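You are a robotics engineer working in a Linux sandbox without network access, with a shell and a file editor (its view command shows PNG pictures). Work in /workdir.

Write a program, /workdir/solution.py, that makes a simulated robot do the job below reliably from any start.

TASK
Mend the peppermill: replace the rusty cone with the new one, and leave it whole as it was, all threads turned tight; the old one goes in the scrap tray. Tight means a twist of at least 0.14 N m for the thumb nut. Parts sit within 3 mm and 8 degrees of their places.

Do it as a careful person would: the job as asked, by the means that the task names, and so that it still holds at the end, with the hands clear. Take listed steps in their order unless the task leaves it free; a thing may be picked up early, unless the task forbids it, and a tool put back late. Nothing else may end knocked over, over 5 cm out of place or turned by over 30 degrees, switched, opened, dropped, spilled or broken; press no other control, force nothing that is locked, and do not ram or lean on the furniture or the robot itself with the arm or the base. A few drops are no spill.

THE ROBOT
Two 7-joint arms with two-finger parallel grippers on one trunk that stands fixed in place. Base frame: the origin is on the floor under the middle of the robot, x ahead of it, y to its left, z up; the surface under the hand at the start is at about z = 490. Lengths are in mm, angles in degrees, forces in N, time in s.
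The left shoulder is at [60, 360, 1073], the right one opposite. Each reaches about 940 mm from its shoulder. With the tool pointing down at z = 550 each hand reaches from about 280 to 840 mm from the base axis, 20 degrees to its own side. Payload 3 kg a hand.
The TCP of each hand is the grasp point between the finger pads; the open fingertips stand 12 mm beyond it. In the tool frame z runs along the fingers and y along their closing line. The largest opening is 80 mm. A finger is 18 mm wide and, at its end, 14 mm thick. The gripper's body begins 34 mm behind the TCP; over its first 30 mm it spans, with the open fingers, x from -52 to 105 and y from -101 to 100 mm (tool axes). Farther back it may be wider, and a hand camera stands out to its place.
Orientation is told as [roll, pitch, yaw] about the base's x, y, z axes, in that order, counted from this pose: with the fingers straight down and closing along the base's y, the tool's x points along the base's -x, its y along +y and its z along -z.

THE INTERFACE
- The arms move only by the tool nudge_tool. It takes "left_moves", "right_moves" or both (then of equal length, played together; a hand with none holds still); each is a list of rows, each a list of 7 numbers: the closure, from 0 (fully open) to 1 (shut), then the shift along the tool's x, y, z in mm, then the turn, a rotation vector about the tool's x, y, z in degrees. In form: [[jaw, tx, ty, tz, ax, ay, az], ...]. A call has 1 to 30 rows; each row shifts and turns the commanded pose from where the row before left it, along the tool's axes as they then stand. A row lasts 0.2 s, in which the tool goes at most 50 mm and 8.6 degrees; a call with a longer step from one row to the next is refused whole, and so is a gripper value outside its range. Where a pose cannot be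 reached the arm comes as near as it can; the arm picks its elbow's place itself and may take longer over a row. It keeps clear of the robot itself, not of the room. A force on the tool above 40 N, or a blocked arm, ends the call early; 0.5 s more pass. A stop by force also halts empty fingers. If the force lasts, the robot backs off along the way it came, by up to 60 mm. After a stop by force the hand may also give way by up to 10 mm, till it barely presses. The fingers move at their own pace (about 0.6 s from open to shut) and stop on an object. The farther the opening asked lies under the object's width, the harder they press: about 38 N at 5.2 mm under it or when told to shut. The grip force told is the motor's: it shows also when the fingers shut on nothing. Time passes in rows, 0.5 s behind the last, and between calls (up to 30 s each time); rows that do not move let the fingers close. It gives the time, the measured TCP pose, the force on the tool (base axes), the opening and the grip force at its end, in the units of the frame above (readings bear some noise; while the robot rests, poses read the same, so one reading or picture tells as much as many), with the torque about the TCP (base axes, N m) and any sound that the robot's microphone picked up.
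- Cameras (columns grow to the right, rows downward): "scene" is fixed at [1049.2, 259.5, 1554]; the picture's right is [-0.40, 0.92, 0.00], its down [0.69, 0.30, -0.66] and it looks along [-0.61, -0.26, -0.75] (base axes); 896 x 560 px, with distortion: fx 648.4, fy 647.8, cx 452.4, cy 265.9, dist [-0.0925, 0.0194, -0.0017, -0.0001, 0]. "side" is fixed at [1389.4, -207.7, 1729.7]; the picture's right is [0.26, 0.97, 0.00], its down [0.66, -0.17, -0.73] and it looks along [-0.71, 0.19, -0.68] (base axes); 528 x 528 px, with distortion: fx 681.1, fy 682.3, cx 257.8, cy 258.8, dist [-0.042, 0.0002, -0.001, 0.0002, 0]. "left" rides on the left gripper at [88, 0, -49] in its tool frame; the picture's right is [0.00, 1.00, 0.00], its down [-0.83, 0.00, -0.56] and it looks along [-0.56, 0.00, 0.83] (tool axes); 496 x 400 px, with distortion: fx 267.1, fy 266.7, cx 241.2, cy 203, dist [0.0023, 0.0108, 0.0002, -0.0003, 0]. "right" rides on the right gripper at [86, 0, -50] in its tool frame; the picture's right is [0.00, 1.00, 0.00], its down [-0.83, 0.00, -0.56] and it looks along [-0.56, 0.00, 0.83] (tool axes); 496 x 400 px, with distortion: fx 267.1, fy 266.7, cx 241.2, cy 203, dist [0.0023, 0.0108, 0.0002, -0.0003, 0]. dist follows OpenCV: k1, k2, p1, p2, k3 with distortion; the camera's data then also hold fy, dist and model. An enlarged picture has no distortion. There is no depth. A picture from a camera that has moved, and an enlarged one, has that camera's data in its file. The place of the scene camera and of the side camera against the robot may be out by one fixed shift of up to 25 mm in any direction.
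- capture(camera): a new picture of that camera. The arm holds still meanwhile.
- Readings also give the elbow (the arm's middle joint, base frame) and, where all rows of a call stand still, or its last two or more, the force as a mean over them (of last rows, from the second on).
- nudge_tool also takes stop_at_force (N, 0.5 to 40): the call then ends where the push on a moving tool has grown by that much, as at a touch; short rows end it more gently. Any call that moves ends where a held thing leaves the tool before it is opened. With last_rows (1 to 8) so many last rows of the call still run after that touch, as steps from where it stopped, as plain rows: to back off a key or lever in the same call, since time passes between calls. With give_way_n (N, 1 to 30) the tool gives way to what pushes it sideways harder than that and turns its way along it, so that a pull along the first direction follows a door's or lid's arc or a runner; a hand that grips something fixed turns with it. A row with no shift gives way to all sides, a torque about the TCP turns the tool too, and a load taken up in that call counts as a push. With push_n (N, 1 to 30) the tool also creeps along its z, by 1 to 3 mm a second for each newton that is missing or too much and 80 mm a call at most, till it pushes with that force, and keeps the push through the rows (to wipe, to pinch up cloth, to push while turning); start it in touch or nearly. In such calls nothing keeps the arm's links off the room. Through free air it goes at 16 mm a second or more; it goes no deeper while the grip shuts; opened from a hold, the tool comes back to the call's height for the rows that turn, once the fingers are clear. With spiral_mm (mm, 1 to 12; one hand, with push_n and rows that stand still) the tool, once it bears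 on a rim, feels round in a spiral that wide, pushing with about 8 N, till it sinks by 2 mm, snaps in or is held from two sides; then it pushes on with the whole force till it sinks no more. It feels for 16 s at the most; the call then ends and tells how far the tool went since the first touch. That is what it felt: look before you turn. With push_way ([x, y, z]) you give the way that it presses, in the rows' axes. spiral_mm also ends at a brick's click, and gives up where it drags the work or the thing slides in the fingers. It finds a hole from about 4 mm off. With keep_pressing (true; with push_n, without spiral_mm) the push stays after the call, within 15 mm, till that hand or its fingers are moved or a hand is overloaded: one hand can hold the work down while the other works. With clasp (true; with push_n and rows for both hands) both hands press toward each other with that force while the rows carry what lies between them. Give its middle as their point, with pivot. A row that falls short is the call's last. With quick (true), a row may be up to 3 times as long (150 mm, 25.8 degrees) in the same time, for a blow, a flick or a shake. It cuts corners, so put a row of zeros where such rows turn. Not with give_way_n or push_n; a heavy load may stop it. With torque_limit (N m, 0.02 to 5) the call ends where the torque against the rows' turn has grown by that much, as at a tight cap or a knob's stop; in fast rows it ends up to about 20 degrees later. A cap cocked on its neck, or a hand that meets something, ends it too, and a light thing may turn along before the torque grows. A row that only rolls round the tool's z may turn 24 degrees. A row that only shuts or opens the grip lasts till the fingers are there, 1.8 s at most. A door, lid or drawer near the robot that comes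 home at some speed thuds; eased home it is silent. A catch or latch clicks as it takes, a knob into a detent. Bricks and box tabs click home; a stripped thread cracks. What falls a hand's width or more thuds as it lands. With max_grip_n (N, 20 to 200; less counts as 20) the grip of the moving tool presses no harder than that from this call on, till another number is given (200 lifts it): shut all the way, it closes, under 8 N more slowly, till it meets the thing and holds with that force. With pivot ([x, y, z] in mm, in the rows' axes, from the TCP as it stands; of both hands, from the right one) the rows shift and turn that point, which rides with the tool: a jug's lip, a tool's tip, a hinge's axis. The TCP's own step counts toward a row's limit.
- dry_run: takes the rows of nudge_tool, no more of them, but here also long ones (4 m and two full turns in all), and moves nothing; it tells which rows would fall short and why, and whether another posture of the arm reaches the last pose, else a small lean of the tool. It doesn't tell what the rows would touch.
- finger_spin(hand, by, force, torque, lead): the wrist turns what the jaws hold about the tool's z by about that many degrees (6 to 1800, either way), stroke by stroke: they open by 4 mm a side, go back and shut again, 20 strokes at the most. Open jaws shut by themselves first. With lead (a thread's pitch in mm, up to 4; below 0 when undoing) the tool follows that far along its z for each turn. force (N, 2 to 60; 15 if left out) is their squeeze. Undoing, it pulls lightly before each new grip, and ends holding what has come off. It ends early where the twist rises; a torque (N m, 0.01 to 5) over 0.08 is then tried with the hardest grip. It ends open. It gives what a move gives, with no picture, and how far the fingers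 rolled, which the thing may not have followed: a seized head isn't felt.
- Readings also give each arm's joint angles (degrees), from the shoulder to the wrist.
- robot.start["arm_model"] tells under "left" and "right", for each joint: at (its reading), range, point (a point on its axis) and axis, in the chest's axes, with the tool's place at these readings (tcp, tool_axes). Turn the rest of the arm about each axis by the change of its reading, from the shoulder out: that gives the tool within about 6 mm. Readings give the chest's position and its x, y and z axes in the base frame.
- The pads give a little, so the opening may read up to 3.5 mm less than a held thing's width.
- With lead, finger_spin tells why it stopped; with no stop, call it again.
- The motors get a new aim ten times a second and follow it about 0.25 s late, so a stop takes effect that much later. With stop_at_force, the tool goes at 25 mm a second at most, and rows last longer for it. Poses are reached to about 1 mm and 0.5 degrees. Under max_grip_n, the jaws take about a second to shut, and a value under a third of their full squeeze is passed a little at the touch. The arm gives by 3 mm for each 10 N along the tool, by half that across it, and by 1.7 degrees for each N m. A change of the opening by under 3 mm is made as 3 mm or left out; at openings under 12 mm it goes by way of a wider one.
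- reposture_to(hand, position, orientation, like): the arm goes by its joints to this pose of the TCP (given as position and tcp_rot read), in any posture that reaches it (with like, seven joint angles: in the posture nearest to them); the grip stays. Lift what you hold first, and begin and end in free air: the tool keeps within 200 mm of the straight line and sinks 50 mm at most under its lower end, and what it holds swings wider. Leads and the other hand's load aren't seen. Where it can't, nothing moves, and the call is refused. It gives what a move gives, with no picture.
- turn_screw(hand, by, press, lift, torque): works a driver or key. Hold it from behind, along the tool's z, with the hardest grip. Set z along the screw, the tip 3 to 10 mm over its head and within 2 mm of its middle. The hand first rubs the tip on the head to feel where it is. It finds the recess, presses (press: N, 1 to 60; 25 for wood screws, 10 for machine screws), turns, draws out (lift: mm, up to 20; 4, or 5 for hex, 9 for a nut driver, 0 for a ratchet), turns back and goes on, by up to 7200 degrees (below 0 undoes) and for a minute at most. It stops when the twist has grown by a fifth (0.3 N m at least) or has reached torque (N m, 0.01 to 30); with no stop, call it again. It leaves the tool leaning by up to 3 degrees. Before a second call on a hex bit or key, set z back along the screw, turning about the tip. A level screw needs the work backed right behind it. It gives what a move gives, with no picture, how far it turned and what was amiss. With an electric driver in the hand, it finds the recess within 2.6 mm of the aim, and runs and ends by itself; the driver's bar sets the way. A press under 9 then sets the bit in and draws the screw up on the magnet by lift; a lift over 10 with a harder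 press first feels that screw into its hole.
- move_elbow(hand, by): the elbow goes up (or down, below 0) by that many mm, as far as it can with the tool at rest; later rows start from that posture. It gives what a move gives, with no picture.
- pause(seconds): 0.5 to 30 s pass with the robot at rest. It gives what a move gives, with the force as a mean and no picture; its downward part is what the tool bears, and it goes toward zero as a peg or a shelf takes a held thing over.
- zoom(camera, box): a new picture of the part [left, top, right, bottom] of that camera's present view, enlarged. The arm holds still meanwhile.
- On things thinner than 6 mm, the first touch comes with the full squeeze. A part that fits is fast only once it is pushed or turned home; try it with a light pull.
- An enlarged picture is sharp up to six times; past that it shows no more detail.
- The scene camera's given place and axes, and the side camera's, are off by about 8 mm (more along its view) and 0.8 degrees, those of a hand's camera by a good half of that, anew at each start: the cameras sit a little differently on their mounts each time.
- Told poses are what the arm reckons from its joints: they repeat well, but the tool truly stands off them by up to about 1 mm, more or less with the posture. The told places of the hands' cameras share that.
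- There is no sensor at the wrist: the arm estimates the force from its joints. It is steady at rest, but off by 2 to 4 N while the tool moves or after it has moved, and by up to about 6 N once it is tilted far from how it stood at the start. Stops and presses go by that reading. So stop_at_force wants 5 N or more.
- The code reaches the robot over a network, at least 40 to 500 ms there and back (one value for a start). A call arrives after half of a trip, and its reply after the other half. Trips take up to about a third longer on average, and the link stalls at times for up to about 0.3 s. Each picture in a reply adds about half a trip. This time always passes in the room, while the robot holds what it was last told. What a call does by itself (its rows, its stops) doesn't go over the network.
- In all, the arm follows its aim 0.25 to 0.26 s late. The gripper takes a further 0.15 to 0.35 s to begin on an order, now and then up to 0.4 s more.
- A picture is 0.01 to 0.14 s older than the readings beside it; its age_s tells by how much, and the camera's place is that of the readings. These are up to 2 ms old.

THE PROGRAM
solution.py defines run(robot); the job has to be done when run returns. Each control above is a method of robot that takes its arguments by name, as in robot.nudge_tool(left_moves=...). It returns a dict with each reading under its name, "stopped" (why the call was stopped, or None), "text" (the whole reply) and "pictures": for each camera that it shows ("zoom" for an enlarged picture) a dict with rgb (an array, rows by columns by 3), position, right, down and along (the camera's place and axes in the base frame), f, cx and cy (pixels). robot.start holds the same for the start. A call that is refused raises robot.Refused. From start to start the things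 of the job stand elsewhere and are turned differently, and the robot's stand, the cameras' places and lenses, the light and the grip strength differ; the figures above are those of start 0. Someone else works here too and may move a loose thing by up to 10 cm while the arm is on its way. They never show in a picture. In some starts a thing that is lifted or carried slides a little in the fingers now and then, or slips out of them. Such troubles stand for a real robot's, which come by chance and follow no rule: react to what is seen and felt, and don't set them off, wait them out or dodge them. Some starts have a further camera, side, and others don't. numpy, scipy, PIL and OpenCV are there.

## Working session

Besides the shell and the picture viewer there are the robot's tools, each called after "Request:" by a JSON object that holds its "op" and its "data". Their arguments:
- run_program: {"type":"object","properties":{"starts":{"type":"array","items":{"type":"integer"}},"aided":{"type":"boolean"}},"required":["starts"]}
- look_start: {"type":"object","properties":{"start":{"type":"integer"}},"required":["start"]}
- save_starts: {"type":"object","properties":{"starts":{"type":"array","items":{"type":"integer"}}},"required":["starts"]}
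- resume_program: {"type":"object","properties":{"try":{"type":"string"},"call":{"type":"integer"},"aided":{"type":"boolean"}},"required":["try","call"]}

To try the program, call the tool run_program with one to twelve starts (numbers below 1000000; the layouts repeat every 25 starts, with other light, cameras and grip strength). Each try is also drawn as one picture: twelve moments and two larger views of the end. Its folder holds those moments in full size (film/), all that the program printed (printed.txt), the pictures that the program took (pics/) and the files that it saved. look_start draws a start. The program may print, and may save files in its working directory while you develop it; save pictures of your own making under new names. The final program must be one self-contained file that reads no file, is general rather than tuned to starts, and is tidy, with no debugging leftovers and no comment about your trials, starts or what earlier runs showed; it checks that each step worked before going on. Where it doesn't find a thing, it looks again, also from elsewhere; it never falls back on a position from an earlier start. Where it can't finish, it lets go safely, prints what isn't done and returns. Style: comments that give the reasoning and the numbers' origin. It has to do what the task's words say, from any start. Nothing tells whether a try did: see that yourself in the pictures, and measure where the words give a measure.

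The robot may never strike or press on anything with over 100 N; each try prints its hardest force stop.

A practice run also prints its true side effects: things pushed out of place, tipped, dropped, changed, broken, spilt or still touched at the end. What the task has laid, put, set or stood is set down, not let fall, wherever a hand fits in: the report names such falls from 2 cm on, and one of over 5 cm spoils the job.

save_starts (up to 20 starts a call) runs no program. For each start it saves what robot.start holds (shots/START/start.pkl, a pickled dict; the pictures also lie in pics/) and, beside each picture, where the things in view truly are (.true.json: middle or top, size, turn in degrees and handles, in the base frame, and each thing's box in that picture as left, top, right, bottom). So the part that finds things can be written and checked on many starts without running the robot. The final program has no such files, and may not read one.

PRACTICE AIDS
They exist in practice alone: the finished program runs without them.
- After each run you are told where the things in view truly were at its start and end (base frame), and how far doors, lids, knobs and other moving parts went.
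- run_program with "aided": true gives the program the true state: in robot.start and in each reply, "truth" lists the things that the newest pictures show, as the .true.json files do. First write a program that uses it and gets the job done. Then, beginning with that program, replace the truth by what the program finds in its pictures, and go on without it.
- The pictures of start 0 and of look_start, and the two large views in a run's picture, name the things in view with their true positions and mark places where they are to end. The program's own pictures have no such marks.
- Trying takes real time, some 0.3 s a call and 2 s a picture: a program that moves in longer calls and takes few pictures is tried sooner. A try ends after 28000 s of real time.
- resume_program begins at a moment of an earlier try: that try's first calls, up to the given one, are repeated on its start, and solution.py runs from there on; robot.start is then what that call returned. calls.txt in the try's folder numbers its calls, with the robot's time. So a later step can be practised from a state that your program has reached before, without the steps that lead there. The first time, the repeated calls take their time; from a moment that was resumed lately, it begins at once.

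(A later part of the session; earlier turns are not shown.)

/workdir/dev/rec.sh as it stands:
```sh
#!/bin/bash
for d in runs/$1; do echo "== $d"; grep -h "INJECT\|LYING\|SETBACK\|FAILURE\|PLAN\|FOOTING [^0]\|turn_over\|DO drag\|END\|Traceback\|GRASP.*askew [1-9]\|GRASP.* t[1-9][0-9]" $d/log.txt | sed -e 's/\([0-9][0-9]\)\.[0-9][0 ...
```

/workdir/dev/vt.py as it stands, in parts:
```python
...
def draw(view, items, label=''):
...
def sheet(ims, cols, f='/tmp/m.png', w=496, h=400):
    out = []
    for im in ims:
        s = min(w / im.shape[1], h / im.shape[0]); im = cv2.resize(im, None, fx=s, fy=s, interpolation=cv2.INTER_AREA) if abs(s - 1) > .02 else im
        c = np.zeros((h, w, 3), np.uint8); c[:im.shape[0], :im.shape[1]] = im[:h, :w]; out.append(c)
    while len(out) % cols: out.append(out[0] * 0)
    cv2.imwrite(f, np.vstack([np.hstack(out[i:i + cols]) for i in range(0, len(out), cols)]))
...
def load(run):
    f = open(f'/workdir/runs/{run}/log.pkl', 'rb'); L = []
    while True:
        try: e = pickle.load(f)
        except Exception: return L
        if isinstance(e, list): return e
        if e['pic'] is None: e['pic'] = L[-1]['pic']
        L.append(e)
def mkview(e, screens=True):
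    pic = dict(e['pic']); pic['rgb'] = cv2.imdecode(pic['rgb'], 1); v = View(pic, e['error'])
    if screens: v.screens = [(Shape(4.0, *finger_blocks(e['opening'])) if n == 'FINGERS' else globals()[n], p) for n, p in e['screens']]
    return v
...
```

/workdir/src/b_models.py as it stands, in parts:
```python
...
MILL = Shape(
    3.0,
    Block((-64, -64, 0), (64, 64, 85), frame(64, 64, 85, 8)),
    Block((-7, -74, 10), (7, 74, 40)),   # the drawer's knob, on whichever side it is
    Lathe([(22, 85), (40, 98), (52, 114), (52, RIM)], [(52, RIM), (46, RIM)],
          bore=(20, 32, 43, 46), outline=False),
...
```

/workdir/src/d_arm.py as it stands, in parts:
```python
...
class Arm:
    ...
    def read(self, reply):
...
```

```bash
cd /workdir && sed -n '/^98|227 DO drag/,/DO search/p' runs/026_start3/log.txt | cut -c1-200; echo; dev/rec.sh '026_start14' 190 | grep -v "score 0\.[0-2]\|score -"; sed -n '/INJECT/,$p' runs/026_start14/log.txt | sed -n '/GRASP/,$p' | cut -c1-190 | head -24
```

```text
98|227 DO drag thumb nut
99|246  N29  [648.5, 197.5, 876.2] [0.1, -19.9, 0.0] F [0.7, 1.6, 1.9] Tz 0.01 o 0.0 28.7 
100|248  N4  [662.9, 197.9, 834.7] [0.1, -19.9, -0.1] F [-0.6, 1.6, 0.5] Tz -0.09 o 0.0 28.5 
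100|248 RESID [ 0.47 -0.09 -0.69] 0.12
101|251  N16 {'stop_at_force': 6.0} [665.8, 198.0, 818.6] [0.1, -19.8, 0.0] F [-0.4, 1.7, 1.3] Tz -0.11 o 0.0 28.7 ['stopped in row 11 (left hand): TOUCH']
102|253  N4  [665.8, 197.9, 818.5] [0.0, -19.9, 0.0] F [0.1, 1.8, 3.6] Tz -0.16 o 0.0 28.7 
102|253 RESID [-0.75 -0.08 -0.74] 0.1
103|256  N13 {'stop_at_force': 10.0} [608.3, 213.1, 818.3] [0.0, -19.9, 0.0] F [1.0, 0.7, 0.6] Tz -0.05 o 0.0 28.8 
104|258  N5  [588.9, 213.1, 870.1] [0.1, -19.9, 0.0] F [-0.1, 1.4, 0.1] Tz -0.08 o 0.0 28.2 
104|258 RESID [-0.43 -0.4  -0.56] 0.13
105|260  N1  [588.8, 213.1, 870.1] [0.1, -19.9, 0.0] F [-0.1, 1.6, 0.3] Tz -0.08 o 40.0 0.1 
105|260 DO search thumb nut

== runs/026_start14
26|53 LYING scrap tray at [ 748. -211. 793.] score 0.82 [675 -188 785 y94.9 t0] gap 0.0 truth [676, -188, 795] tilt 0 off [-0.8 -1. 1. ] 9s
32|68 LYING new cone at [715. 103. 793.] score 0.61 [726 104 785 y-108.0 t0] gap 0.0 truth [727, 105, 806] tilt 0 off [-0.8 -0.2 1.1] 15s
111|208 SETBACK the crank slipped out of the fingers
121|226 LYING crank at [527. -30. 793.] score 0.54 [561 29 785 y-131.2 t91.6] gap -2.7 truth [551, -13, 782] tilt 88 off [-1.1 -1. 3. ] 40s
121|226 PLAN proper_grasp none 0.0
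129|271 LYING crank at [550. 21. 793.] score 0.57 [562 29 784 y-131.7 t87.8] gap -3.9 truth [551, -13, 782] tilt 88 off [-0.4 -0.9 3.4] 31s
129|271 PLAN proper_grasp none 0.0
131|303 GRASP crank [561 27 783 y-131.5 t87.6] tool [ 530 -54.1 790 -219 19 -1.41] askew 76 truth [551, -13, 782] tilt 88 off [-0.7 -2.1 1.4]
137|311 FOOTING 30
142|330 SETBACK the crank did not meet the table where it should
143|330 FOOTING 21
147|340 SETBACK the crank did not meet the table where it should
148|340 FOOTING 12
153|356 SETBACK the crank did not meet the table where it should
154|356 FOOTING 9
158|362 SETBACK the crank did not meet the table where it should
159|362 FOOTING 9
163|367 SETBACK the crank did not meet the table where it should
163|367 FAILURE six attempts failed
163|367 FOOTING 9
168|373 SETBACK the crank did not meet the table where it should
168|373 FOOTING 9
176|395 END rss 197 cpu 88 real 328
```

```bash
cd /workdir && sed -n '/^131|303 GRASP/,/^158|/p' runs/026_start14/log.txt | grep -v RESID | cut -c1-190 | head -50
```

```text
131|303 GRASP crank [561.74 27.90 783.12 y-131.5 t87.6] tool [ 530.51  -54.1   790.74 -219.26   19.38   -1.41] askew 76 truth [551.0, -13.0, 782.0] tilt 88 off [-0.7 -2.1  1.4]
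132|305  N4  [529.3, -63.0, 817.1] [-15.9, -11.2, 142.2] F [0.0, -2.0, -1.4] Tz 0.32 o 35.8 0.3 
133|307  N7 {'stop_at_force': 7.0} [530.7, -54.8, 792.3] [-15.9, -11.2, 142.2] F [0.0, -1.4, 1.7] Tz 0.36 o 35.8 0.1 ['stopped in row 7 (left hand): TOUCH']
134|308  N2  [530.5, -54.8, 792.3] [-15.9, -11.2, 142.2] F [-0.4, -1.3, 1.6] Tz 0.35 o 35.8 0.1 
135|309  N1  [530.5, -54.9, 792.4] [-15.9, -11.2, 142.2] F [-1.3, -1.4, 0.8] Tz 0.31 o 21.4 39.6 
136|311  N6 {'stop_at_force': 15.0} [530.9, -54.1, 817.9] [-15.9, -11.2, 142.2] F [-1.0, -1.9, -1.3] Tz 0.08 o 21.4 39.1 
137|311 SEE tight CRANK 0.66 [562.17 28.41 808.13 y-132.2 t87.8]
137|311 SEE see_hold CRANK 0.69 [562.19 28.48 808.03 y-132.3 t87.4] 0.9s
137|311 HOLD crank [-10.67 -77.3   33.5  -75.59 -75.86  -0.4 ] -> [-10.38 -76.99  33.87 -72.92 -75.87   2.55]
137|311 DO set_on_table crank
137|311 FOOTING 30
138|319  N30  [487.7, 60.2, 885.4] [-20.3, -3.4, -55.7] F [0.1, -2.2, -1.3] Tz 0.09 o 21.4 39.2 
139|324  N23  [458.6, 138.5, 870.8] [0.5, 45.9, 56.2] F [-1.9, -1.3, 2.2] Tz 0.1 o 21.4 39.1 
140|326  N10 {'stop_at_force': 6.0} [458.3, 138.8, 829.9] [0.5, 45.9, 56.2] F [-1.1, -1.6, 1.0] Tz 0.08 o 21.4 38.9 
141|329  N9 {'stop_at_force': 6.0} [457.8, 139.3, 814.9] [-0.1, 46.0, 55.9] F [-0.6, -1.7, 3.4] Tz 0.09 o 21.4 39.4 
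141|329 CONTACT -inf
142|330  N4  [458.0, 138.4, 844.9] [0.5, 45.9, 56.2] F [-1.1, -0.2, 0.8] Tz -0.02 o 21.4 39.4 
142|330 SETBACK the crank did not meet the table where it should
143|330 SEE tight CRANK 0.24 [515.37 86.28 801.66 y133.9 t30.2]
143|330 SEE see_hold CRANK 0.52 [514.85 85.10 805.10 y133.5 t21.3] 0.5s
143|330 HOLD crank [-10.38 -76.99  33.87 -72.92 -75.87   2.55] -> [ -7.33 -77.39  30.89 -78.35 -67.18  -1.96]
143|330 DO set_on_table crank
143|330 FOOTING 21
144|333  N8  [410.9, 108.1, 863.5] [-0.6, 46.3, 55.3] F [0.6, -0.4, 0.5] Tz 0.04 o 21.4 38.9 
145|336  N10 {'stop_at_force': 6.0} [409.9, 108.0, 823.3] [-0.6, 46.3, 55.3] F [-1.2, -1.8, 1.8] Tz 0.07 o 21.4 39.2 
146|338  N9 {'stop_at_force': 6.0} [410.2, 108.8, 808.5] [-1.3, 46.4, 54.9] F [0.5, -0.1, 4.1] Tz 0.15 o 21.4 38.8 
146|338 CONTACT -inf
147|340  N4  [409.6, 108.1, 837.4] [-0.6, 46.3, 55.3] F [0.6, -1.7, 1.1] Tz 0.03 o 21.4 39.1 
147|340 SETBACK the crank did not meet the table where it should
148|340 SEE tight CRANK 0.17 [466.39 53.93 798.64 y133.9 t20.6]
148|340 SEE see_hold CRANK 0.51 [465.95 53.51 804.25 y134.0 t12.1] 0.8s
148|340 HOLD crank [ -7.33 -77.39  30.89 -78.35 -67.18  -1.96] -> [ -3.63 -77.37  25.89 -79.85 -58.32  -2.49]
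148|340 DO set_on_table crank
148|340 FOOTING 12
149|347  N30  [451.2, -42.1, 870.7] [27.2, -20.4, -120.0] F [-0.2, -0.1, -0.7] Tz 0.04 o 21.4 38.8 
150|351  N21  [473.6, -124.5, 871.1] [8.5, 44.0, 157.7] F [0.7, -1.4, -0.8] Tz 0.17 o 21.4 39.4 ['left hand out of reach, approached as far as the arm can: row 15 (row 15: joint 2, 7 at its 
151|352  N13 {'stop_at_force': 6.0} [472.9, -126.1, 865.0] [7.1, 44.4, 156.3] F [0.4, -1.0, -1.3] Tz 0.17 o 21.4 39.6 ['left hand out of reach, approached as far as the arm can: row 3 (row 3
152|354  N9 {'stop_at_force': 6.0} [472.1, -127.5, 849.1] [7.2, 44.1, 156.7] F [-1.2, -1.2, -1.1] Tz 0.24 o 21.4 39.4 
152|354 CONTACT -inf
153|356  N4  [474.9, -125.1, 878.9] [7.2, 44.0, 156.7] F [0.9, -1.3, -2.1] Tz 0.05 o 21.4 38.9 
153|356 SETBACK the crank did not meet the table where it should
154|356 SEE tight CRANK 0.35 [520.29 -67.39 837.17 y-128.5 t16.3]
154|356 SEE see_hold CRANK 0.59 [521.07 -66.96 834.11 y-128.9 t14.4] 0.6s
154|356 HOLD crank [ -3.63 -77.37  25.89 -79.85 -58.32  -2.49] -> [ -5.85 -77.24  28.99 -81.64 -56.83  -3.28]
154|356 DO set_on_table crank
154|356 FOOTING 9
155|357  N9  [471.2, -121.7, 879.5] [6.8, 44.5, 156.4] F [1.1, -2.8, -1.8] Tz 0.2 o 21.4 38.8 ["left hand out of reach, approached as far as the arm can: row 1 (row 1: the arm would meet the
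156|358  N24 {'stop_at_force': 6.0} [471.5, -121.5, 879.2] [6.8, 44.4, 156.4] F [1.3, -2.5, -1.7] Tz 0.17 o 21.4 39.3 ["left hand out of reach, approached as far as the arm can: row 2 (row 2
157|361  N9 {'stop_at_force': 6.0} [469.4, -122.7, 863.0] [6.8, 44.4, 156.4] F [-0.9, -1.8, -1.1] Tz 0.24 o 21.4 39.1 
157|361 CONTACT -inf
```

```bash
cd /workdir && for r in 5 8 16; do dev/rec.sh "026_start$r" 175 | grep -v "score 0\.[0-2]\|score -\|scrap tray\|proper_grasp none\|makeshift_grasp ok"; done
```

```text
== runs/026_start5
36|85 LYING new cone at [724. 276. 793.] score 0.56 [723 279 784 y-120.0 t0] gap 0.0 truth [724, 280, 806] tilt 0 off [-0.8 -0.2 0.7] 11s
94|199 SETBACK the thumb nut slipped out of the fingers
101|213 LYING thumb nut at [547. 188. 793.] score 0.76 [556 184 770 y100.2 t0] gap 0.0 truth [557, 185, 781] tilt 0 off [-0.7 -0.2 0.9] 16s
153|328 SETBACK the bridge slipped out of the fingers
160|340 LYING bridge at [660. 411. 793.] score 0.73 [680 405 770 y160.2 t0] gap 0.0 truth [680, 406, 776] tilt 0 off [ 0.1 -0.7 1.3] 27s
196|423 INJECT new cone 6 of 13 at [-52 81 222]
198|427 SETBACK the new cone slipped out of the fingers
208|441 LYING new cone at [725. 264. 793.] score 0.59 [735 260 784 y-24.0 t0] gap 0.0 truth [736, 260, 806] tilt 0 off [-0.3 0.3 0.7] 16s
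266|553 INJECT crank 9 of 32 at [-217 90 190]
268|557 SETBACK the crank slipped out of the fingers
275|569 LYING crank at [608. 311. 793.] score 0.63 [560 245 782 y59.1 t78.2] gap 0.0 truth [565, 289, 783] tilt 78 off [-0.7 0.3 0.7] 46s
277|602 GRASP crank [560 245 782 y59.0 t78.4] tool [576 330.2 788 -30 -16 -20] askew 52 truth [565, 289, 783] tilt 78 off [-0.6 0.6 0.5]
283|610 FOOTING 6
287|623 SETBACK the crank did not meet the table where it should
288|623 FOOTING 6
319|689 INJECT thumb nut 11 of 15 at [ 0. 0. 195.5]
321|694 SETBACK the thumb nut slipped out of the fingers
331|710 LYING thumb nut at [808. 149. 949.] score 0.46 [811 143 921 y-159.2 t21.2] gap -4.8 truth [783, 151, 899] tilt 114 off [26.3 -3.7 33.1] 13s
335|727 LYING thumb nut at [809. 147. 932.] score 0.50 [815 146 922 y-100.7 t28.5] gap -4.8 truth [783, 151, 899] tilt 114 off [26.9 -3.2 33.7] 13s
339|743 LYING thumb nut at [790. 187. 897.] score 0.66 [793 151 906 y-93.7 t114.6] gap -1.9 truth [783, 151, 899] tilt 114 off [0.5 0.6 3. ] 12s
339|743 PLAN makeshift_grasp none 13.1
339|743 DO drag thumb nut
339|743 FAILURE the hand cannot get at the thumb nut
341|766 END rss 208 cpu 131 real 564
== runs/026_start8
32|72 LYING new cone at [777. 161. 793.] score 0.50 [788 163 784 y156.0 t0] gap 0.0 truth [789, 163, 806] tilt 0 off [-0.8 0.5 0.5] 17s
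36|90 LYING new cone at [788. 164. 807.] score 0.49 [788 164 784 y-36.0 t0] gap 0.0 truth [789, 163, 806] tilt 0 off [-0.6 1.1 0.5] 15s
131|355 INJECT thumb nut 4 of 21 at [-79 21 191]
133|359 SETBACK the thumb nut slipped out of the fingers
143|377 LYING thumb nut at [ 659. -168. 793.] score 0.30 [690 -184 811 y-2.8 t162.6] gap -1.8 truth [573, 106, 783] tilt 87 off [ 115.8 -293.7 17.8] 10s
147|393 LYING thumb nut at [ 689. -188. 801.] score 0.36 [690 -183 811 y-19.6 t156.4] gap -1.7 truth [573, 106, 783] tilt 87 off [ 115.7 -293.8 17.9] 13s
163|451 LYING thumb nut at [769. 13. 949.] score 0.39 [775 9.94 923 y-46.9 t27.1] gap -5.0 truth [573, 106, 783] tilt 87 off [198. -94.4 150.3] 13s
167|468 LYING thumb nut at [771. 12. 933.] score 0.39 [772 6.96 921 y-175.7 t20.4] gap -4.9 truth [573, 106, 783] tilt 87 off [197.9 -95.6 149.1] 13s
171|483 LYING thumb nut at [781. -28. 897.] score 0.46 [778 11 924 y-96.4 t38.2] gap -4.9 truth [573, 106, 783] tilt 87 off [198.1 -94. 150.8] 9s
175|497 LYING thumb nut at [771. 12. 934.] score 0.42 [763 9.28 922 y86.1 t24.7] gap -4.9 truth [573, 106, 783] tilt 87 off [194.5 -94.6 149.3] 9s
191|558 LYING thumb nut at [ 730. -153. 803.] score 0.33 [751 -205 792 y-177.4 t116.4] gap -6.9 truth [573, 106, 783] tilt 87 off [ 177.9 -302. 4.1] 18s
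201|596 LYING thumb nut at [570. 112. 793.] score 0.57 [563 114 784 y47.9 t88.3] gap 0.8 truth [573, 106, 783] tilt 87 off [-1.1 1.3 2.3] 10s
203|608 GRASP thumb nut [564 113 785 y48.1 t86.9] tool [570 108 788 -41 23 25] askew 52 truth [573, 106, 783] tilt 87 off [0.2 0.5 3.1]
209|617 FOOTING 21
249|699 INJECT setting wheel 9 of 18 at [-190 128 197.5 ]
251|705 SETBACK the setting wheel slipped out of the fingers
258|720 LYING setting wheel at [571. 150. 793.] score 0.59 [574 149 770 y-0.7 t0] gap 0.0 truth [575, 149, 775] tilt 0 off [-0.9 0.6 0.6] 18s
359|920 INJECT crank 14 of 21 at [-36 -6.68 190]
361|925 SETBACK the crank slipped out of the fingers
371|943 LYING crank at [597. -46. 793.] score 0.60 [562 -140 782 y87.2 t77] gap 0.0 truth [585, -103, 783] tilt 78 off [-1.3 1.2 1.3] 29s
374|977 GRASP crank [562 -140 782 y87.5 t77.7] tool [596 -61 786 -3.08 -2.75 17] askew 60 truth [585, -103, 783] tilt 78 off [-0.9 1. 0.9]
380|986 FOOTING 21
384|998 SETBACK the crank did not meet the table where it should
385|998 FOOTING 6
507|1211 FAILURE the mill was not found again
509|1218 END rss 200 cpu 231 real 895
== runs/026_start16
32|86 LYING new cone at [687. 284. 792.] score 0.53 [700 287 784 y24.0 t0] gap 0.0 truth [701, 288, 806] tilt 0 off [-0.4 -0.2 0.4] 19s
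141|342 SETBACK the rusty cone slipped out of the fingers
152|364 INJECT rusty cone 10 of 15 at [ -30 -176 154]
154|370 SETBACK the rusty cone slipped out of the fingers
161|385 LYING rusty cone at [557. -87. 792.] score 0.37 [580 -133 786 y-179.8 t105.1] gap -7.0 truth [624, -77, 810] tilt 0 off [-43.3 -34.9 -29.5] 10s
165|403 LYING rusty cone at [ 581. -112. 781.] score 0.49 [622 -76 787 y72.3 t0] gap -0.4 truth [624, -77, 810] tilt 0 off [-1. 0.9 -0. ] 17s
169|422 LYING rusty cone at [625. -77. 802.] score 0.64 [623 -76 788 y-36.0 t0] gap 0.0 truth [624, -77, 810] tilt 0 off [-0.1 0.8 0.4] 14s
210|516 LYING bridge at [351. 237. 792.] score 0.65 [346 258 769 y110.2 t0] gap 0.0 truth [346, 258, 776] tilt 0 off [0. 0. 0.4] 29s
251|621 INJECT crank 5 of 14 at [-187 -12 190]
253|626 SETBACK the crank slipped out of the fingers
260|641 LYING crank at [447. 86. 792.] score 0.60 [446 85 770 y-68.2 t2.5] gap 0.0 truth [461, 47, 789] tilt 3 off [ 0.6 1.3 -0.5] 45s
284|718 INJECT thumb nut 10 of 15 at [-13.3 4.02 195.5 ]
286|724 SETBACK the thumb nut slipped out of the fingers
296|744 LYING thumb nut at [655. 100. 948.] score 0.34 [648 97 924 y101.1 t28.1] gap -4.8 truth [624, 103, 906] tilt 52 off [29.5 -4.4 28. ] 10s
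300|762 LYING thumb nut at [653. 99. 934.] score 0.41 [656 92 923 y-178.1 t29.4] gap -4.9 truth [624, 103, 906] tilt 52 off [31.5 -5.3 27.4] 13s
305|785 LYING thumb nut at [693. 82. 896.] score 0.30 [666 50 918 y108.6 t83.5] gap -2.9 truth [624, 103, 906] tilt 52 off [ 52.7 -48.8 13.4] 18s
309|802 LYING thumb nut at [677. 54. 919.] score 0.30 [667 78 948 y68.1 t147.5] gap -1.5 truth [624, 103, 906] tilt 52 off [ 49.6 -25.3 33.3] 13s
313|819 LYING thumb nut at [672. 138. 896.] score 0.30 [663 133 921 y58.0 t153] gap -0.6 truth [624, 103, 906] tilt 52 off [43.8 27.2 5.6] 16s
317|837 LYING thumb nut at [637. 61. 896.] score 0.30 [623 105 916 y26.5 t163.3] gap -0.2 truth [624, 103, 906] tilt 52 off [2. 0.5 0.1] 12s
321|853 LYING thumb nut at [616. 117. 896.] score 0.73 [632 107 901 y-65.4 t51.7] gap -1.4 truth [624, 103, 906] tilt 52 off [0.5 0.9 2.1] 13s
323|870 PLAN makeshift_grasp none 17.2
323|870 DO drag thumb nut
323|870 FAILURE the hand cannot get at the thumb nut
325|893 END rss 190 cpu 165 real 633
```

```bash
cd /workdir && sed -n '/STEP fasten/,$p' runs/026_start8/log.txt | grep -v RESID | cut -c1-170 | sed -e "s/stopped in row/row/; s/(left hand)//" | head -75
```

```text
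410|1048 STEP fasten
410|1048 STEP screw_down
410|1048 DO pick_up thumb nut
411|1055  N30  [594.3, 59.4, 840.7] [0.1, 0.0, 62.5] F [1.4, -0.3, 1.4] Tz -0.07 o 40.7 0.0 
412|1056  N2  [594.4, 59.7, 840.9] [0.1, -0.1, 62.5] F [1.4, -0.5, 1.4] Tz -0.09 o 40.7 0.1 
413|1056 SEE see_close NUT 0.84 [594.28 58.83 770.41 y47.7 t0.1] 0.1s
413|1056 GRASP thumb nut [594.28 58.83 770.41 y47.7 t0.1] tool [594.27  58.81 784.91  62.72   0.09  -0.06] askew 0 truth [595.0, 59.0, 781.0] tilt 0 off [-0.7 -0.2  0.6]
414|1058  N4  [594.3, 58.4, 813.2] [0.1, -0.1, 62.5] F [1.5, 0.2, 1.4] Tz -0.04 o 40.7 0.0 
415|1060  N7 {'stop_at_force': 7.0} [593.8, 58.9, 785.2] [0.1, -0.1, 62.5] F [1.6, 0.5, -0.2] Tz 0.16 o 40.7 0.0 
416|1061  N2  [593.7, 58.8, 785.4] [0.1, -0.1, 62.5] F [1.5, 0.6, -0.2] Tz 0.15 o 40.7 0.1 
417|1062  N1  [593.7, 58.7, 785.5] [0.1, 0.0, 63.0] F [2.2, 1.1, 0.7] Tz 0.05 o 26.5 32.5 
418|1064  N6 {'stop_at_force': 15.0} [594.1, 58.5, 810.7] [0.1, -0.1, 63.0] F [2.3, -0.4, 0.5] Tz -0.06 o 26.5 33.2 
419|1068  N14  [769.5, 11.9, 979.8] [0.2, -0.1, 78.8] F [0.7, 1.1, 0.6] Tz -0.11 o 26.5 33.1 
420|1068 SEE see_mill MILL 0.76 [768.73 12.27 784.79 y61.5 t0.0] 0.1s
421|1068 SEE tight NUT 0.75 [768.79 12.38 965.14 y63.5 t0.7]
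421|1068 SEE see_hold NUT 0.75 [768.79 12.32 965.18 y63.5 t0.8] 0.3s
421|1068 HOLD thumb nut [-0.35  0.01  0.59 15.28 -0.1   0.12] -> [-0.15  0.8   0.17 15.29 -0.64  0.27]
422|1070  N4  [769.2, 12.0, 968.8] [0.3, 0.6, 78.8] F [1.0, 0.7, 1.7] Tz -0.05 o 26.5 33.1 
423|1072  N3  [769.2, 12.0, 968.7] [0.3, 0.6, 78.8] F [1.1, 0.7, 1.6] Tz -0.06 o 26.5 32.6 
424|1073  N7 {'stop_at_force': 6.0} [768.9, 11.6, 963.5] [0.3, 0.6, 78.8] F [1.2, 1.1, 2.9] Tz 0.02 o 26.5 33.1 ['row 5 : TOUCH']
424|1073 CONTACT 0.05
425|1080  N30 {'torque_limit': 0.3} [769.4, 12.4, 962.9] [0.2, 0.8, -158.0] F [6.5, -2.0, 0.6] Tz 0.01 o 26.5 33.3 
426|1082  N8 {'torque_limit': 0.3} [768.9, 11.7, 962.5] [0.1, 0.6, 139.2] F [4.9, -2.6, -0.9] Tz -0.07 o 26.5 32.5 
427|1084  N1  [769.0, 11.7, 962.5] [0.1, 0.6, 139.2] F [0.9, 0.2, 1.0] Tz -0.1 o 40.3 0.1 
428|1088  N14  [769.2, 13.0, 962.9] [-0.4, 0.4, 79.7] F [1.2, 1.1, 0.9] Tz -0.1 o 40.3 0.1 
429|1089  N4  [767.8, 11.9, 962.9] [-0.1, 0.0, 79.2] F [0.7, -1.1, 1.3] Tz -0.11 o 40.3 0.1 
430|1089 SEE see_mill MILL 0.69 [768.35 11.80 784.80 y61.2 t0.0] 0.1s
430|1089 SEE see_on_spindle NUT 0.55 [768.04 11.52 947.01 y61.2 t0.2] 0.3s
431|1091  N4  [767.8, 11.9, 962.9] [-0.1, 0.0, 79.2] F [0.9, -1.1, 1.3] Tz -0.1 o 40.3 0.0 
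432|1093  N1  [768.7, 11.9, 963.2] [-0.1, 0.0, 79.2] F [4.3, -2.1, 0.7] Tz -0.12 o 26.3 33.4 
433|1096  N14 {'torque_limit': 0.3} [768.6, 12.1, 961.8] [-0.1, 0.0, 138.8] F [2.9, 0.6, 3.5] Tz -0.05 o 26.3 32.6 
434|1097  N1  [768.3, 11.3, 961.2] [-0.1, 0.0, 138.9] F [1.2, 1.1, 1.6] Tz -0.21 o 40.1 0.0 
435|1101  N14  [768.4, 11.3, 961.2] [0.1, -0.1, 79.3] F [0.8, -0.1, 1.2] Tz -0.07 o 40.1 0.0 
436|1102  N4  [768.4, 11.2, 961.4] [0.1, -0.1, 79.0] F [0.6, 0.1, 1.4] Tz -0.07 o 40.1 0.1 
437|1102 SEE see_mill MILL 0.66 [768.04 11.83 784.79 y61.1 t0.0] 0.1s
437|1102 SEE see_on_spindle NUT 0.59 [767.71 11.50 945.94 y61.1 t0.2] 0.3s
438|1104  N4  [768.4, 11.2, 961.4] [0.1, -0.1, 79.0] F [0.6, 0.2, 1.4] Tz -0.06 o 40.1 0.0 
439|1106  N1  [768.5, 11.2, 961.4] [0.1, -0.1, 79.0] F [1.6, -0.1, 1.6] Tz -0.07 o 25.9 32.9 
440|1109  N14 {'torque_limit': 0.3} [768.8, 11.5, 960.2] [0.0, 0.0, 138.5] F [5.6, 1.9, 2.0] Tz -0.15 o 25.9 33.0 
441|1111  N1  [767.6, 11.4, 959.5] [0.1, -0.1, 138.9] F [0.6, 0.5, 1.0] Tz -0.08 o 40.0 0.0 
442|1114  N14  [767.7, 11.6, 959.1] [0.0, 0.1, 79.3] F [2.9, 0.2, 1.3] Tz -0.07 o 40.0 0.0 
443|1116  N4  [767.9, 11.5, 959.3] [0.0, 0.0, 78.8] F [2.2, 1.0, 1.1] Tz -0.07 o 40.0 0.0 
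444|1116 SEE see_mill MILL 0.67 [767.47 11.84 784.85 y61.3 t0.0] 0.1s
444|1116 SEE see_on_spindle NUT 0.61 [767.19 11.53 945.07 y61.3 t0.2] 0.3s
445|1118  N4  [767.9, 11.5, 959.3] [0.0, 0.0, 78.8] F [2.3, 0.9, 1.1] Tz -0.06 o 40.0 0.1 
446|1119  N1  [768.0, 12.2, 960.2] [-0.1, 0.1, 78.8] F [3.0, -0.8, 1.9] Tz -0.03 o 26.5 32.9 
447|1122  N14 {'torque_limit': 0.3} [767.8, 12.0, 959.0] [-0.2, 0.1, 138.7] F [5.6, 2.5, 3.1] Tz -0.15 o 26.5 32.7 
448|1124  N1  [767.8, 11.9, 959.0] [-0.2, 0.0, 138.5] F [1.8, 0.8, 1.5] Tz -0.04 o 40.3 0.1 
449|1128  N14  [767.2, 11.5, 957.7] [0.1, 0.1, 79.3] F [1.7, 1.8, 1.7] Tz -0.19 o 40.3 0.1 
450|1129  N4  [767.1, 11.5, 958.1] [0.1, 0.1, 78.7] F [1.4, 1.3, 1.6] Tz -0.19 o 40.3 0.0 
451|1129 SEE see_mill MILL 0.67 [767.13 12.05 784.84 y61.3 t0.0] 0.1s
451|1129 SEE see_on_spindle NUT 0.62 [766.88 11.97 943.88 y61.3 t0.2] 0.3s
452|1131  N4  [767.1, 11.5, 958.1] [0.1, 0.1, 78.7] F [1.4, 1.3, 1.5] Tz -0.18 o 40.3 0.0 
453|1132  N1  [767.5, 12.2, 958.6] [0.0, 0.1, 78.7] F [4.2, -1.3, 1.3] Tz -0.04 o 26.3 32.8 
454|1136  N14 {'torque_limit': 0.3} [767.6, 12.2, 957.5] [-0.1, 0.1, 138.5] F [5.3, -0.9, 1.3] Tz -0.1 o 26.3 33.0 
455|1138  N1  [767.6, 12.2, 957.6] [0.0, 0.1, 138.3] F [1.1, -0.4, 1.8] Tz -0.13 o 40.3 0.1 
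456|1141  N14  [766.6, 11.5, 956.9] [-0.2, -0.1, 79.2] F [2.4, 0.3, 2.5] Tz -0.09 o 40.3 0.1 
457|1143  N4  [766.8, 11.8, 956.7] [-0.1, -0.1, 78.6] F [3.1, 0.5, 1.3] Tz 0.03 o 40.3 0.0 
458|1143 SEE see_mill MILL 0.63 [766.97 12.50 784.83 y61.3 t0.0] 0.1s
458|1143 SEE see_on_spindle NUT 0.67 [766.67 12.23 942.93 y61.3 t0.2] 0.3s
459|1145  N4  [767.2, 13.1, 956.7] [-0.1, -0.1, 78.6] F [2.4, 0.0, 1.6] Tz 0.03 o 40.3 0.0 
460|1146  N1  [767.5, 13.1, 956.8] [-0.1, -0.1, 79.2] F [5.3, -1.0, 1.0] Tz -0.03 o 26.1 33.5 
461|1149  N14 {'torque_limit': 0.3} [766.8, 13.0, 955.7] [-0.1, -0.1, 138.7] F [-0.4, 1.6, 1.3] Tz -0.04 o 26.1 33.0 
462|1150  N1  [766.8, 12.9, 955.7] [-0.1, -0.1, 138.8] F [-0.2, 1.0, 1.2] Tz -0.03 o 40.1 0.0 
463|1154  N14  [766.8, 12.5, 955.2] [0.0, 0.1, 79.4] F [1.9, -0.3, 2.5] Tz -0.1 o 40.1 0.0 
464|1156  N4  [766.9, 12.8, 955.5] [0.0, 0.1, 78.9] F [1.1, -0.3, 2.3] Tz -0.23 o 40.1 0.1 
465|1156 SEE see_mill MILL 0.68 [766.70 12.69 784.89 y61.4 t0.0] 0.1s
465|1156 SEE see_on_spindle NUT 0.64 [766.35 12.37 941.98 y61.4 t0.2] 0.3s
466|1158  N4  [766.9, 12.8, 955.5] [0.0, 0.1, 78.9] F [1.2, -0.4, 2.2] Tz -0.22 o 40.1 0.0 
467|1159  N1  [767.0, 12.6, 956.3] [0.0, 0.1, 78.9] F [3.0, -1.0, 3.6] Tz -0.18 o 26.5 32.6 
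468|1163  N9 {'torque_limit': 0.3} [767.1, 12.7, 955.6] [-0.1, 0.1, -121.0] F [2.8, 0.6, 3.7] Tz -0.02 o 26.5 32.5 
469|1164  N1  [766.6, 12.5, 955.1] [-0.1, 0.1, -121.0] F [2.3, -0.1, 1.4] Tz -0.1 o 40.3 0.0 
470|1167  N9  [766.8, 12.9, 954.8] [0.0, 0.0, 79.1] F [0.8, 1.4, 0.3] Tz -0.2 o 40.3 0.0 
471|1168  N4  [766.8, 12.5, 955.2] [-0.1, 0.0, 78.8] F [1.0, 1.5, 1.2] Tz -0.15 o 40.3 0.0 
472|1168 SEE see_mill MILL 0.67 [766.73 12.45 784.98 y61.4 t0.0] 0.1s
```

```bash
cd /workdir && sed -n '/^472|1168 SEE see_mill/,$p' runs/026_start8/log.txt | grep -v RESID | cut -c1-170 | sed -e "s/stopped in row/row/; s/(left hand)//" | head -75
```

```text
472|1168 SEE see_mill MILL 0.67 [766.73 12.45 784.98 y61.4 t0.0] 0.1s
472|1168 SEE see_on_spindle NUT 0.71 [766.47 12.46 941.29 y61.4 t0.2] 0.3s
473|1170  N4  [766.8, 12.5, 955.1] [-0.1, 0.0, 78.8] F [1.0, 1.7, 1.3] Tz -0.17 o 40.3 0.0 
474|1172  N1  [766.9, 12.5, 955.1] [-0.1, 0.0, 78.8] F [1.9, 1.3, 0.8] Tz -0.17 o 25.9 32.6 
475|1173  N1  [766.9, 12.6, 955.1] [-0.1, 0.0, 78.8] F [1.0, 1.6, 0.9] Tz -0.16 o 40.0 0.0 
475|1173 STEP tighten
476|1174  N1  [766.9, 12.6, 955.1] [-0.1, 0.0, 78.8] F [1.0, 1.5, 0.8] Tz -0.17 o 40.0 0.2 
477|1175  N1  [766.9, 12.6, 955.1] [-0.1, 0.0, 78.8] F [0.9, 1.6, 0.9] Tz -0.17 o 40.0 0.0 
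478|1176  N4  [767.0, 12.6, 956.2] [-0.1, 0.0, 78.8] F [0.6, 1.9, 0.9] Tz -0.02 o 40.0 0.1 
479|1176 SEE see_mill MILL 0.68 [766.65 12.31 784.90 y61.5 t0.0] 0.1s
479|1176 SEE see_on_spindle NUT 0.71 [766.44 12.60 941.16 y61.5 t0.2] 0.3s
480|1178  N4  [766.1, 12.2, 955.0] [-0.1, 0.0, 78.8] F [0.2, 0.1, 1.2] Tz -0.12 o 40.0 0.1 
481|1180  N1  [766.5, 12.3, 955.0] [-0.1, 0.0, 78.8] F [2.6, -0.6, 1.0] Tz -0.11 o 25.9 33.0 
482|1181  N4  [766.5, 12.3, 955.0] [-0.1, 0.0, 78.8] F [0.8, -0.1, 3.6] Tz -0.11 o 25.9 33.9 
483|1182  N1  [766.4, 12.3, 955.0] [0.0, 0.0, 69.0] F [3.3, 1.9, 4.7] Tz -0.07 o 25.9 32.9 
484|1183  N1  [766.3, 12.4, 954.9] [0.0, 0.0, 59.1] F [1.1, 1.5, 4.9] Tz -0.09 o 25.9 33.6 
485|1184  N1  [766.2, 12.4, 954.9] [0.0, 0.0, 49.0] F [2.7, 0.5, 3.8] Tz -0.09 o 25.9 32.5 
486|1184  N1  [766.1, 12.5, 954.9] [0.0, 0.0, 39.1] F [1.4, 1.4, 4.9] Tz -0.03 o 25.9 33.1 
487|1185  N1  [766.0, 12.6, 954.8] [0.0, 0.0, 28.9] F [1.0, -1.5, 5.3] Tz 0.0 o 25.9 33.3 
488|1185 SEE see_mill MILL 0.76 [766.10 13.25 784.48 y61.7 t0.0] 0.1s
489|1187  N1  [766.0, 12.7, 954.8] [0.0, 0.0, 19.2] F [1.4, 2.4, 5.2] Tz 0.1 o 25.9 33.2 
490|1187 SEE see_mill MILL 0.72 [766.25 13.10 784.43 y61.6 t0.0] 0.1s
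491|1188  N1  [766.0, 12.7, 954.8] [0.1, 0.0, 9.3] F [-2.2, 2.8, 6.6] Tz 0.01 o 25.9 32.9 
492|1188 SEE see_mill MILL 0.63 [766.16 13.40 784.31 y61.5 t0.0] 0.1s
493|1189  N1  [766.4, 12.8, 954.5] [0.1, 0.0, -0.7] F [-1.3, 2.2, 4.2] Tz 0.13 o 26.3 32.6 
494|1189 SEE see_mill MILL 0.56 [766.22 13.14 784.32 y61.5 t0.0] 0.1s
495|1191  N1  [766.2, 12.8, 954.1] [0.1, -0.1, -10.6] F [1.5, -0.1, 3.2] Tz 0.23 o 26.6 33.0 
496|1191 SEE see_mill MILL 0.55 [766.33 13.11 784.42 y61.4 t0.0] 0.1s
497|1192  N1  [766.6, 12.8, 954.0] [0.0, 0.2, -21.0] F [3.1, 2.7, 4.1] Tz 0.03 o 26.5 33.1 
498|1192 SEE see_mill MILL 0.50 [766.19 12.89 784.58 y61.4 t0.0] 0.1s
499|1193  N1  [766.4, 12.9, 953.8] [0.1, 0.2, -30.3] F [0.8, 2.0, 5.3] Tz 0.34 o 25.9 33.1 
500|1193 SEE see_mill MILL 0.43 [766.13 13.06 784.67 y61.4 t0.0] 0.1s
501|1196  N6  [741.8, 24.6, 1084.1] [0.1, 0.2, -30.9] F [1.3, 0.5, -12.4] Tz -0.11 o 25.9 33.0 
502|1198  N7  [731.0, 30.5, 1115.1] [-0.2, 0.1, -26.1] F [0.8, -0.3, -14.8] Tz 0.09 o 25.9 32.8 
503|1198 SEE spot_mill MILL 0.22 [817.85 -14.73 784.59 y13.9 t0.0] 0.3s
504|1204  N19  [731.0, 30.1, 1114.8] [-0.1, -0.3, -125.8] F [1.0, 0.4, -13.1] Tz -0.07 o 25.9 33.3 
505|1204 SEE spot_mill MILL 0.18 [664.85 -53.20 784.60 y0.3 t0.0] 0.3s
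506|1211  N28  [730.7, 30.3, 1114.9] [0.2, 0.4, 43.7] F [1.3, 0.9, -13.3] Tz -0.02 o 25.9 33.1 
507|1211 SEE spot_mill MILL 0.18 [802.03 103.38 784.60 y5.1 t0.0] 0.3s
507|1211 FAILURE the mill was not found again
507|1211 STEP unload
508|1213  N1  [730.0, 30.3, 1113.3] [0.1, 0.1, 43.8] F [1.1, 1.2, 1.6] Tz -0.1 o 40.0 0.1 
509|1218  N16  [493.4, 223.5, 1134.3] [0.1, 0.0, -0.1] F [1.1, -0.2, 3.2] Tz -0.15 o 40.0 0.0 
509|1218 END rss 200 cpu 231 real 895
```

```bash
cd /workdir && cat dev/vt.py | head -40; cat > /tmp/t22.py <<'EOF'
exec(open('/workdir/dev/vt.py').read())
L=[e for e in load('026_start8') if e['tag']=='see_mill' and e['call'] in (488,500)]
sheet([draw(mkview(e),[(MILL,e['pose'])],str(e['call'])) for e in L],2)
EOF
python3 /tmp/t22.py; for d in runs/019_* runs/02[2-6]*; do grep -h "SEE see_mill" $d/log.txt 2>/dev/null | awk '{print $5}' | sort -n | head -1; done | tr '\n' ' '
```

```text
import sys, json, glob, pickle, time
exec(''.join(open(f'/workdir/src/{n}.py').read() for n in ('a_geometry', 'b_models', 'b2_parts', 'c_vision', 'd_arm', 'e_eyes')))
np.set_printoptions(suppress=True, precision=2, linewidth=170)
def loadpic(run, n):
    f = glob.glob(f'/workdir/runs/{run}/pics/{n:03d}_*.png')[0]; j = json.load(open(f[:-4] + '.json'))
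    j = j.get('camera', j) if not 'position' in j else j
    j['rgb'] = cv2.imread(f)[:, :, ::-1]; return j
def draw(view, items, label=''):
    im = view.rgb[:, :, ::-1].copy()
    for shape, pose in items:
        P, uv, n = view.outline(shape, inv(view.pose) @ pose)
        if not len(P): continue
        s = view.scale(apply(pose, shape.middle)); tol = 2 * max(0.15 * s, .5)
        off, w = view.edges_near(uv, n, max(.4 * s, 1.6))
        for u, o, ww in zip(uv, off, w):
            cv2.circle(im, tuple(np.round(u * 8).astype(int).clip(-9999, 9999).tolist()), 9, (0, 255, 0) if ww > .4 and abs(o) < tol else (0, 0, 255), -1, cv2.LINE_AA, 3)
    cv2.putText(im, label, (4, 16), 0, .5, (255, 0, 255), 2)
    return im
def sheet(ims, cols, f='/tmp/m.png', w=496, h=400):
    out = []
    for im in ims:
        s = min(w / im.shape[1], h / im.shape[0]); im = cv2.resize(im, None, fx=s, fy=s, interpolation=cv2.INTER_AREA) if abs(s - 1) > .02 else im
        c = np.zeros((h, w, 3), np.uint8); c[:im.shape[0], :im.shape[1]] = im[:h, :w]; out.append(c)
    while len(out) % cols: out.append(out[0] * 0)
    cv2.imwrite(f, np.vstack([np.hstack(out[i:i + cols]) for i in range(0, len(out), cols)]))
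def ypr(p): return np.r_[p[:3, 3], bearing(p[:3, 0]), tilt(p)]
def load(run):
    f = open(f'/workdir/runs/{run}/log.pkl', 'rb'); L = []
    while True:
        try: e = pickle.load(f)
        except Exception: return L
        if isinstance(e, list): return e
        if e['pic'] is None: e['pic'] = L[-1]['pic']
        L.append(e)
def mkview(e, screens=True):
    pic = dict(e['pic']); pic['rgb'] = cv2.imdecode(pic['rgb'], 1); v = View(pic, e['error'])
    if screens: v.screens = [(Shape(4.0, *finger_blocks(e['opening'])) if n == 'FINGERS' else globals()[n], p) for n, p in e['screens']]
    return v
def multifit(V, shape, pose, spread, reaches=(3, 2, 1.5, 1, .6, .4)):
    x, s = fit([(v, shape) for v in V], lambda x: [inv(v.pose) @ varied(pose, x) for v in V], spread, reaches)
0.60 0.66 0.52 0.66 0.75 0.56 0.71 0.69 0.67 0.69 0.78 0.63 0.67 0.64 0.68 0.58 0.70 0.67 0.62 0.53 0.62 0.54 0.71 0.62 0.67 0.65 0.59 0.43 
```

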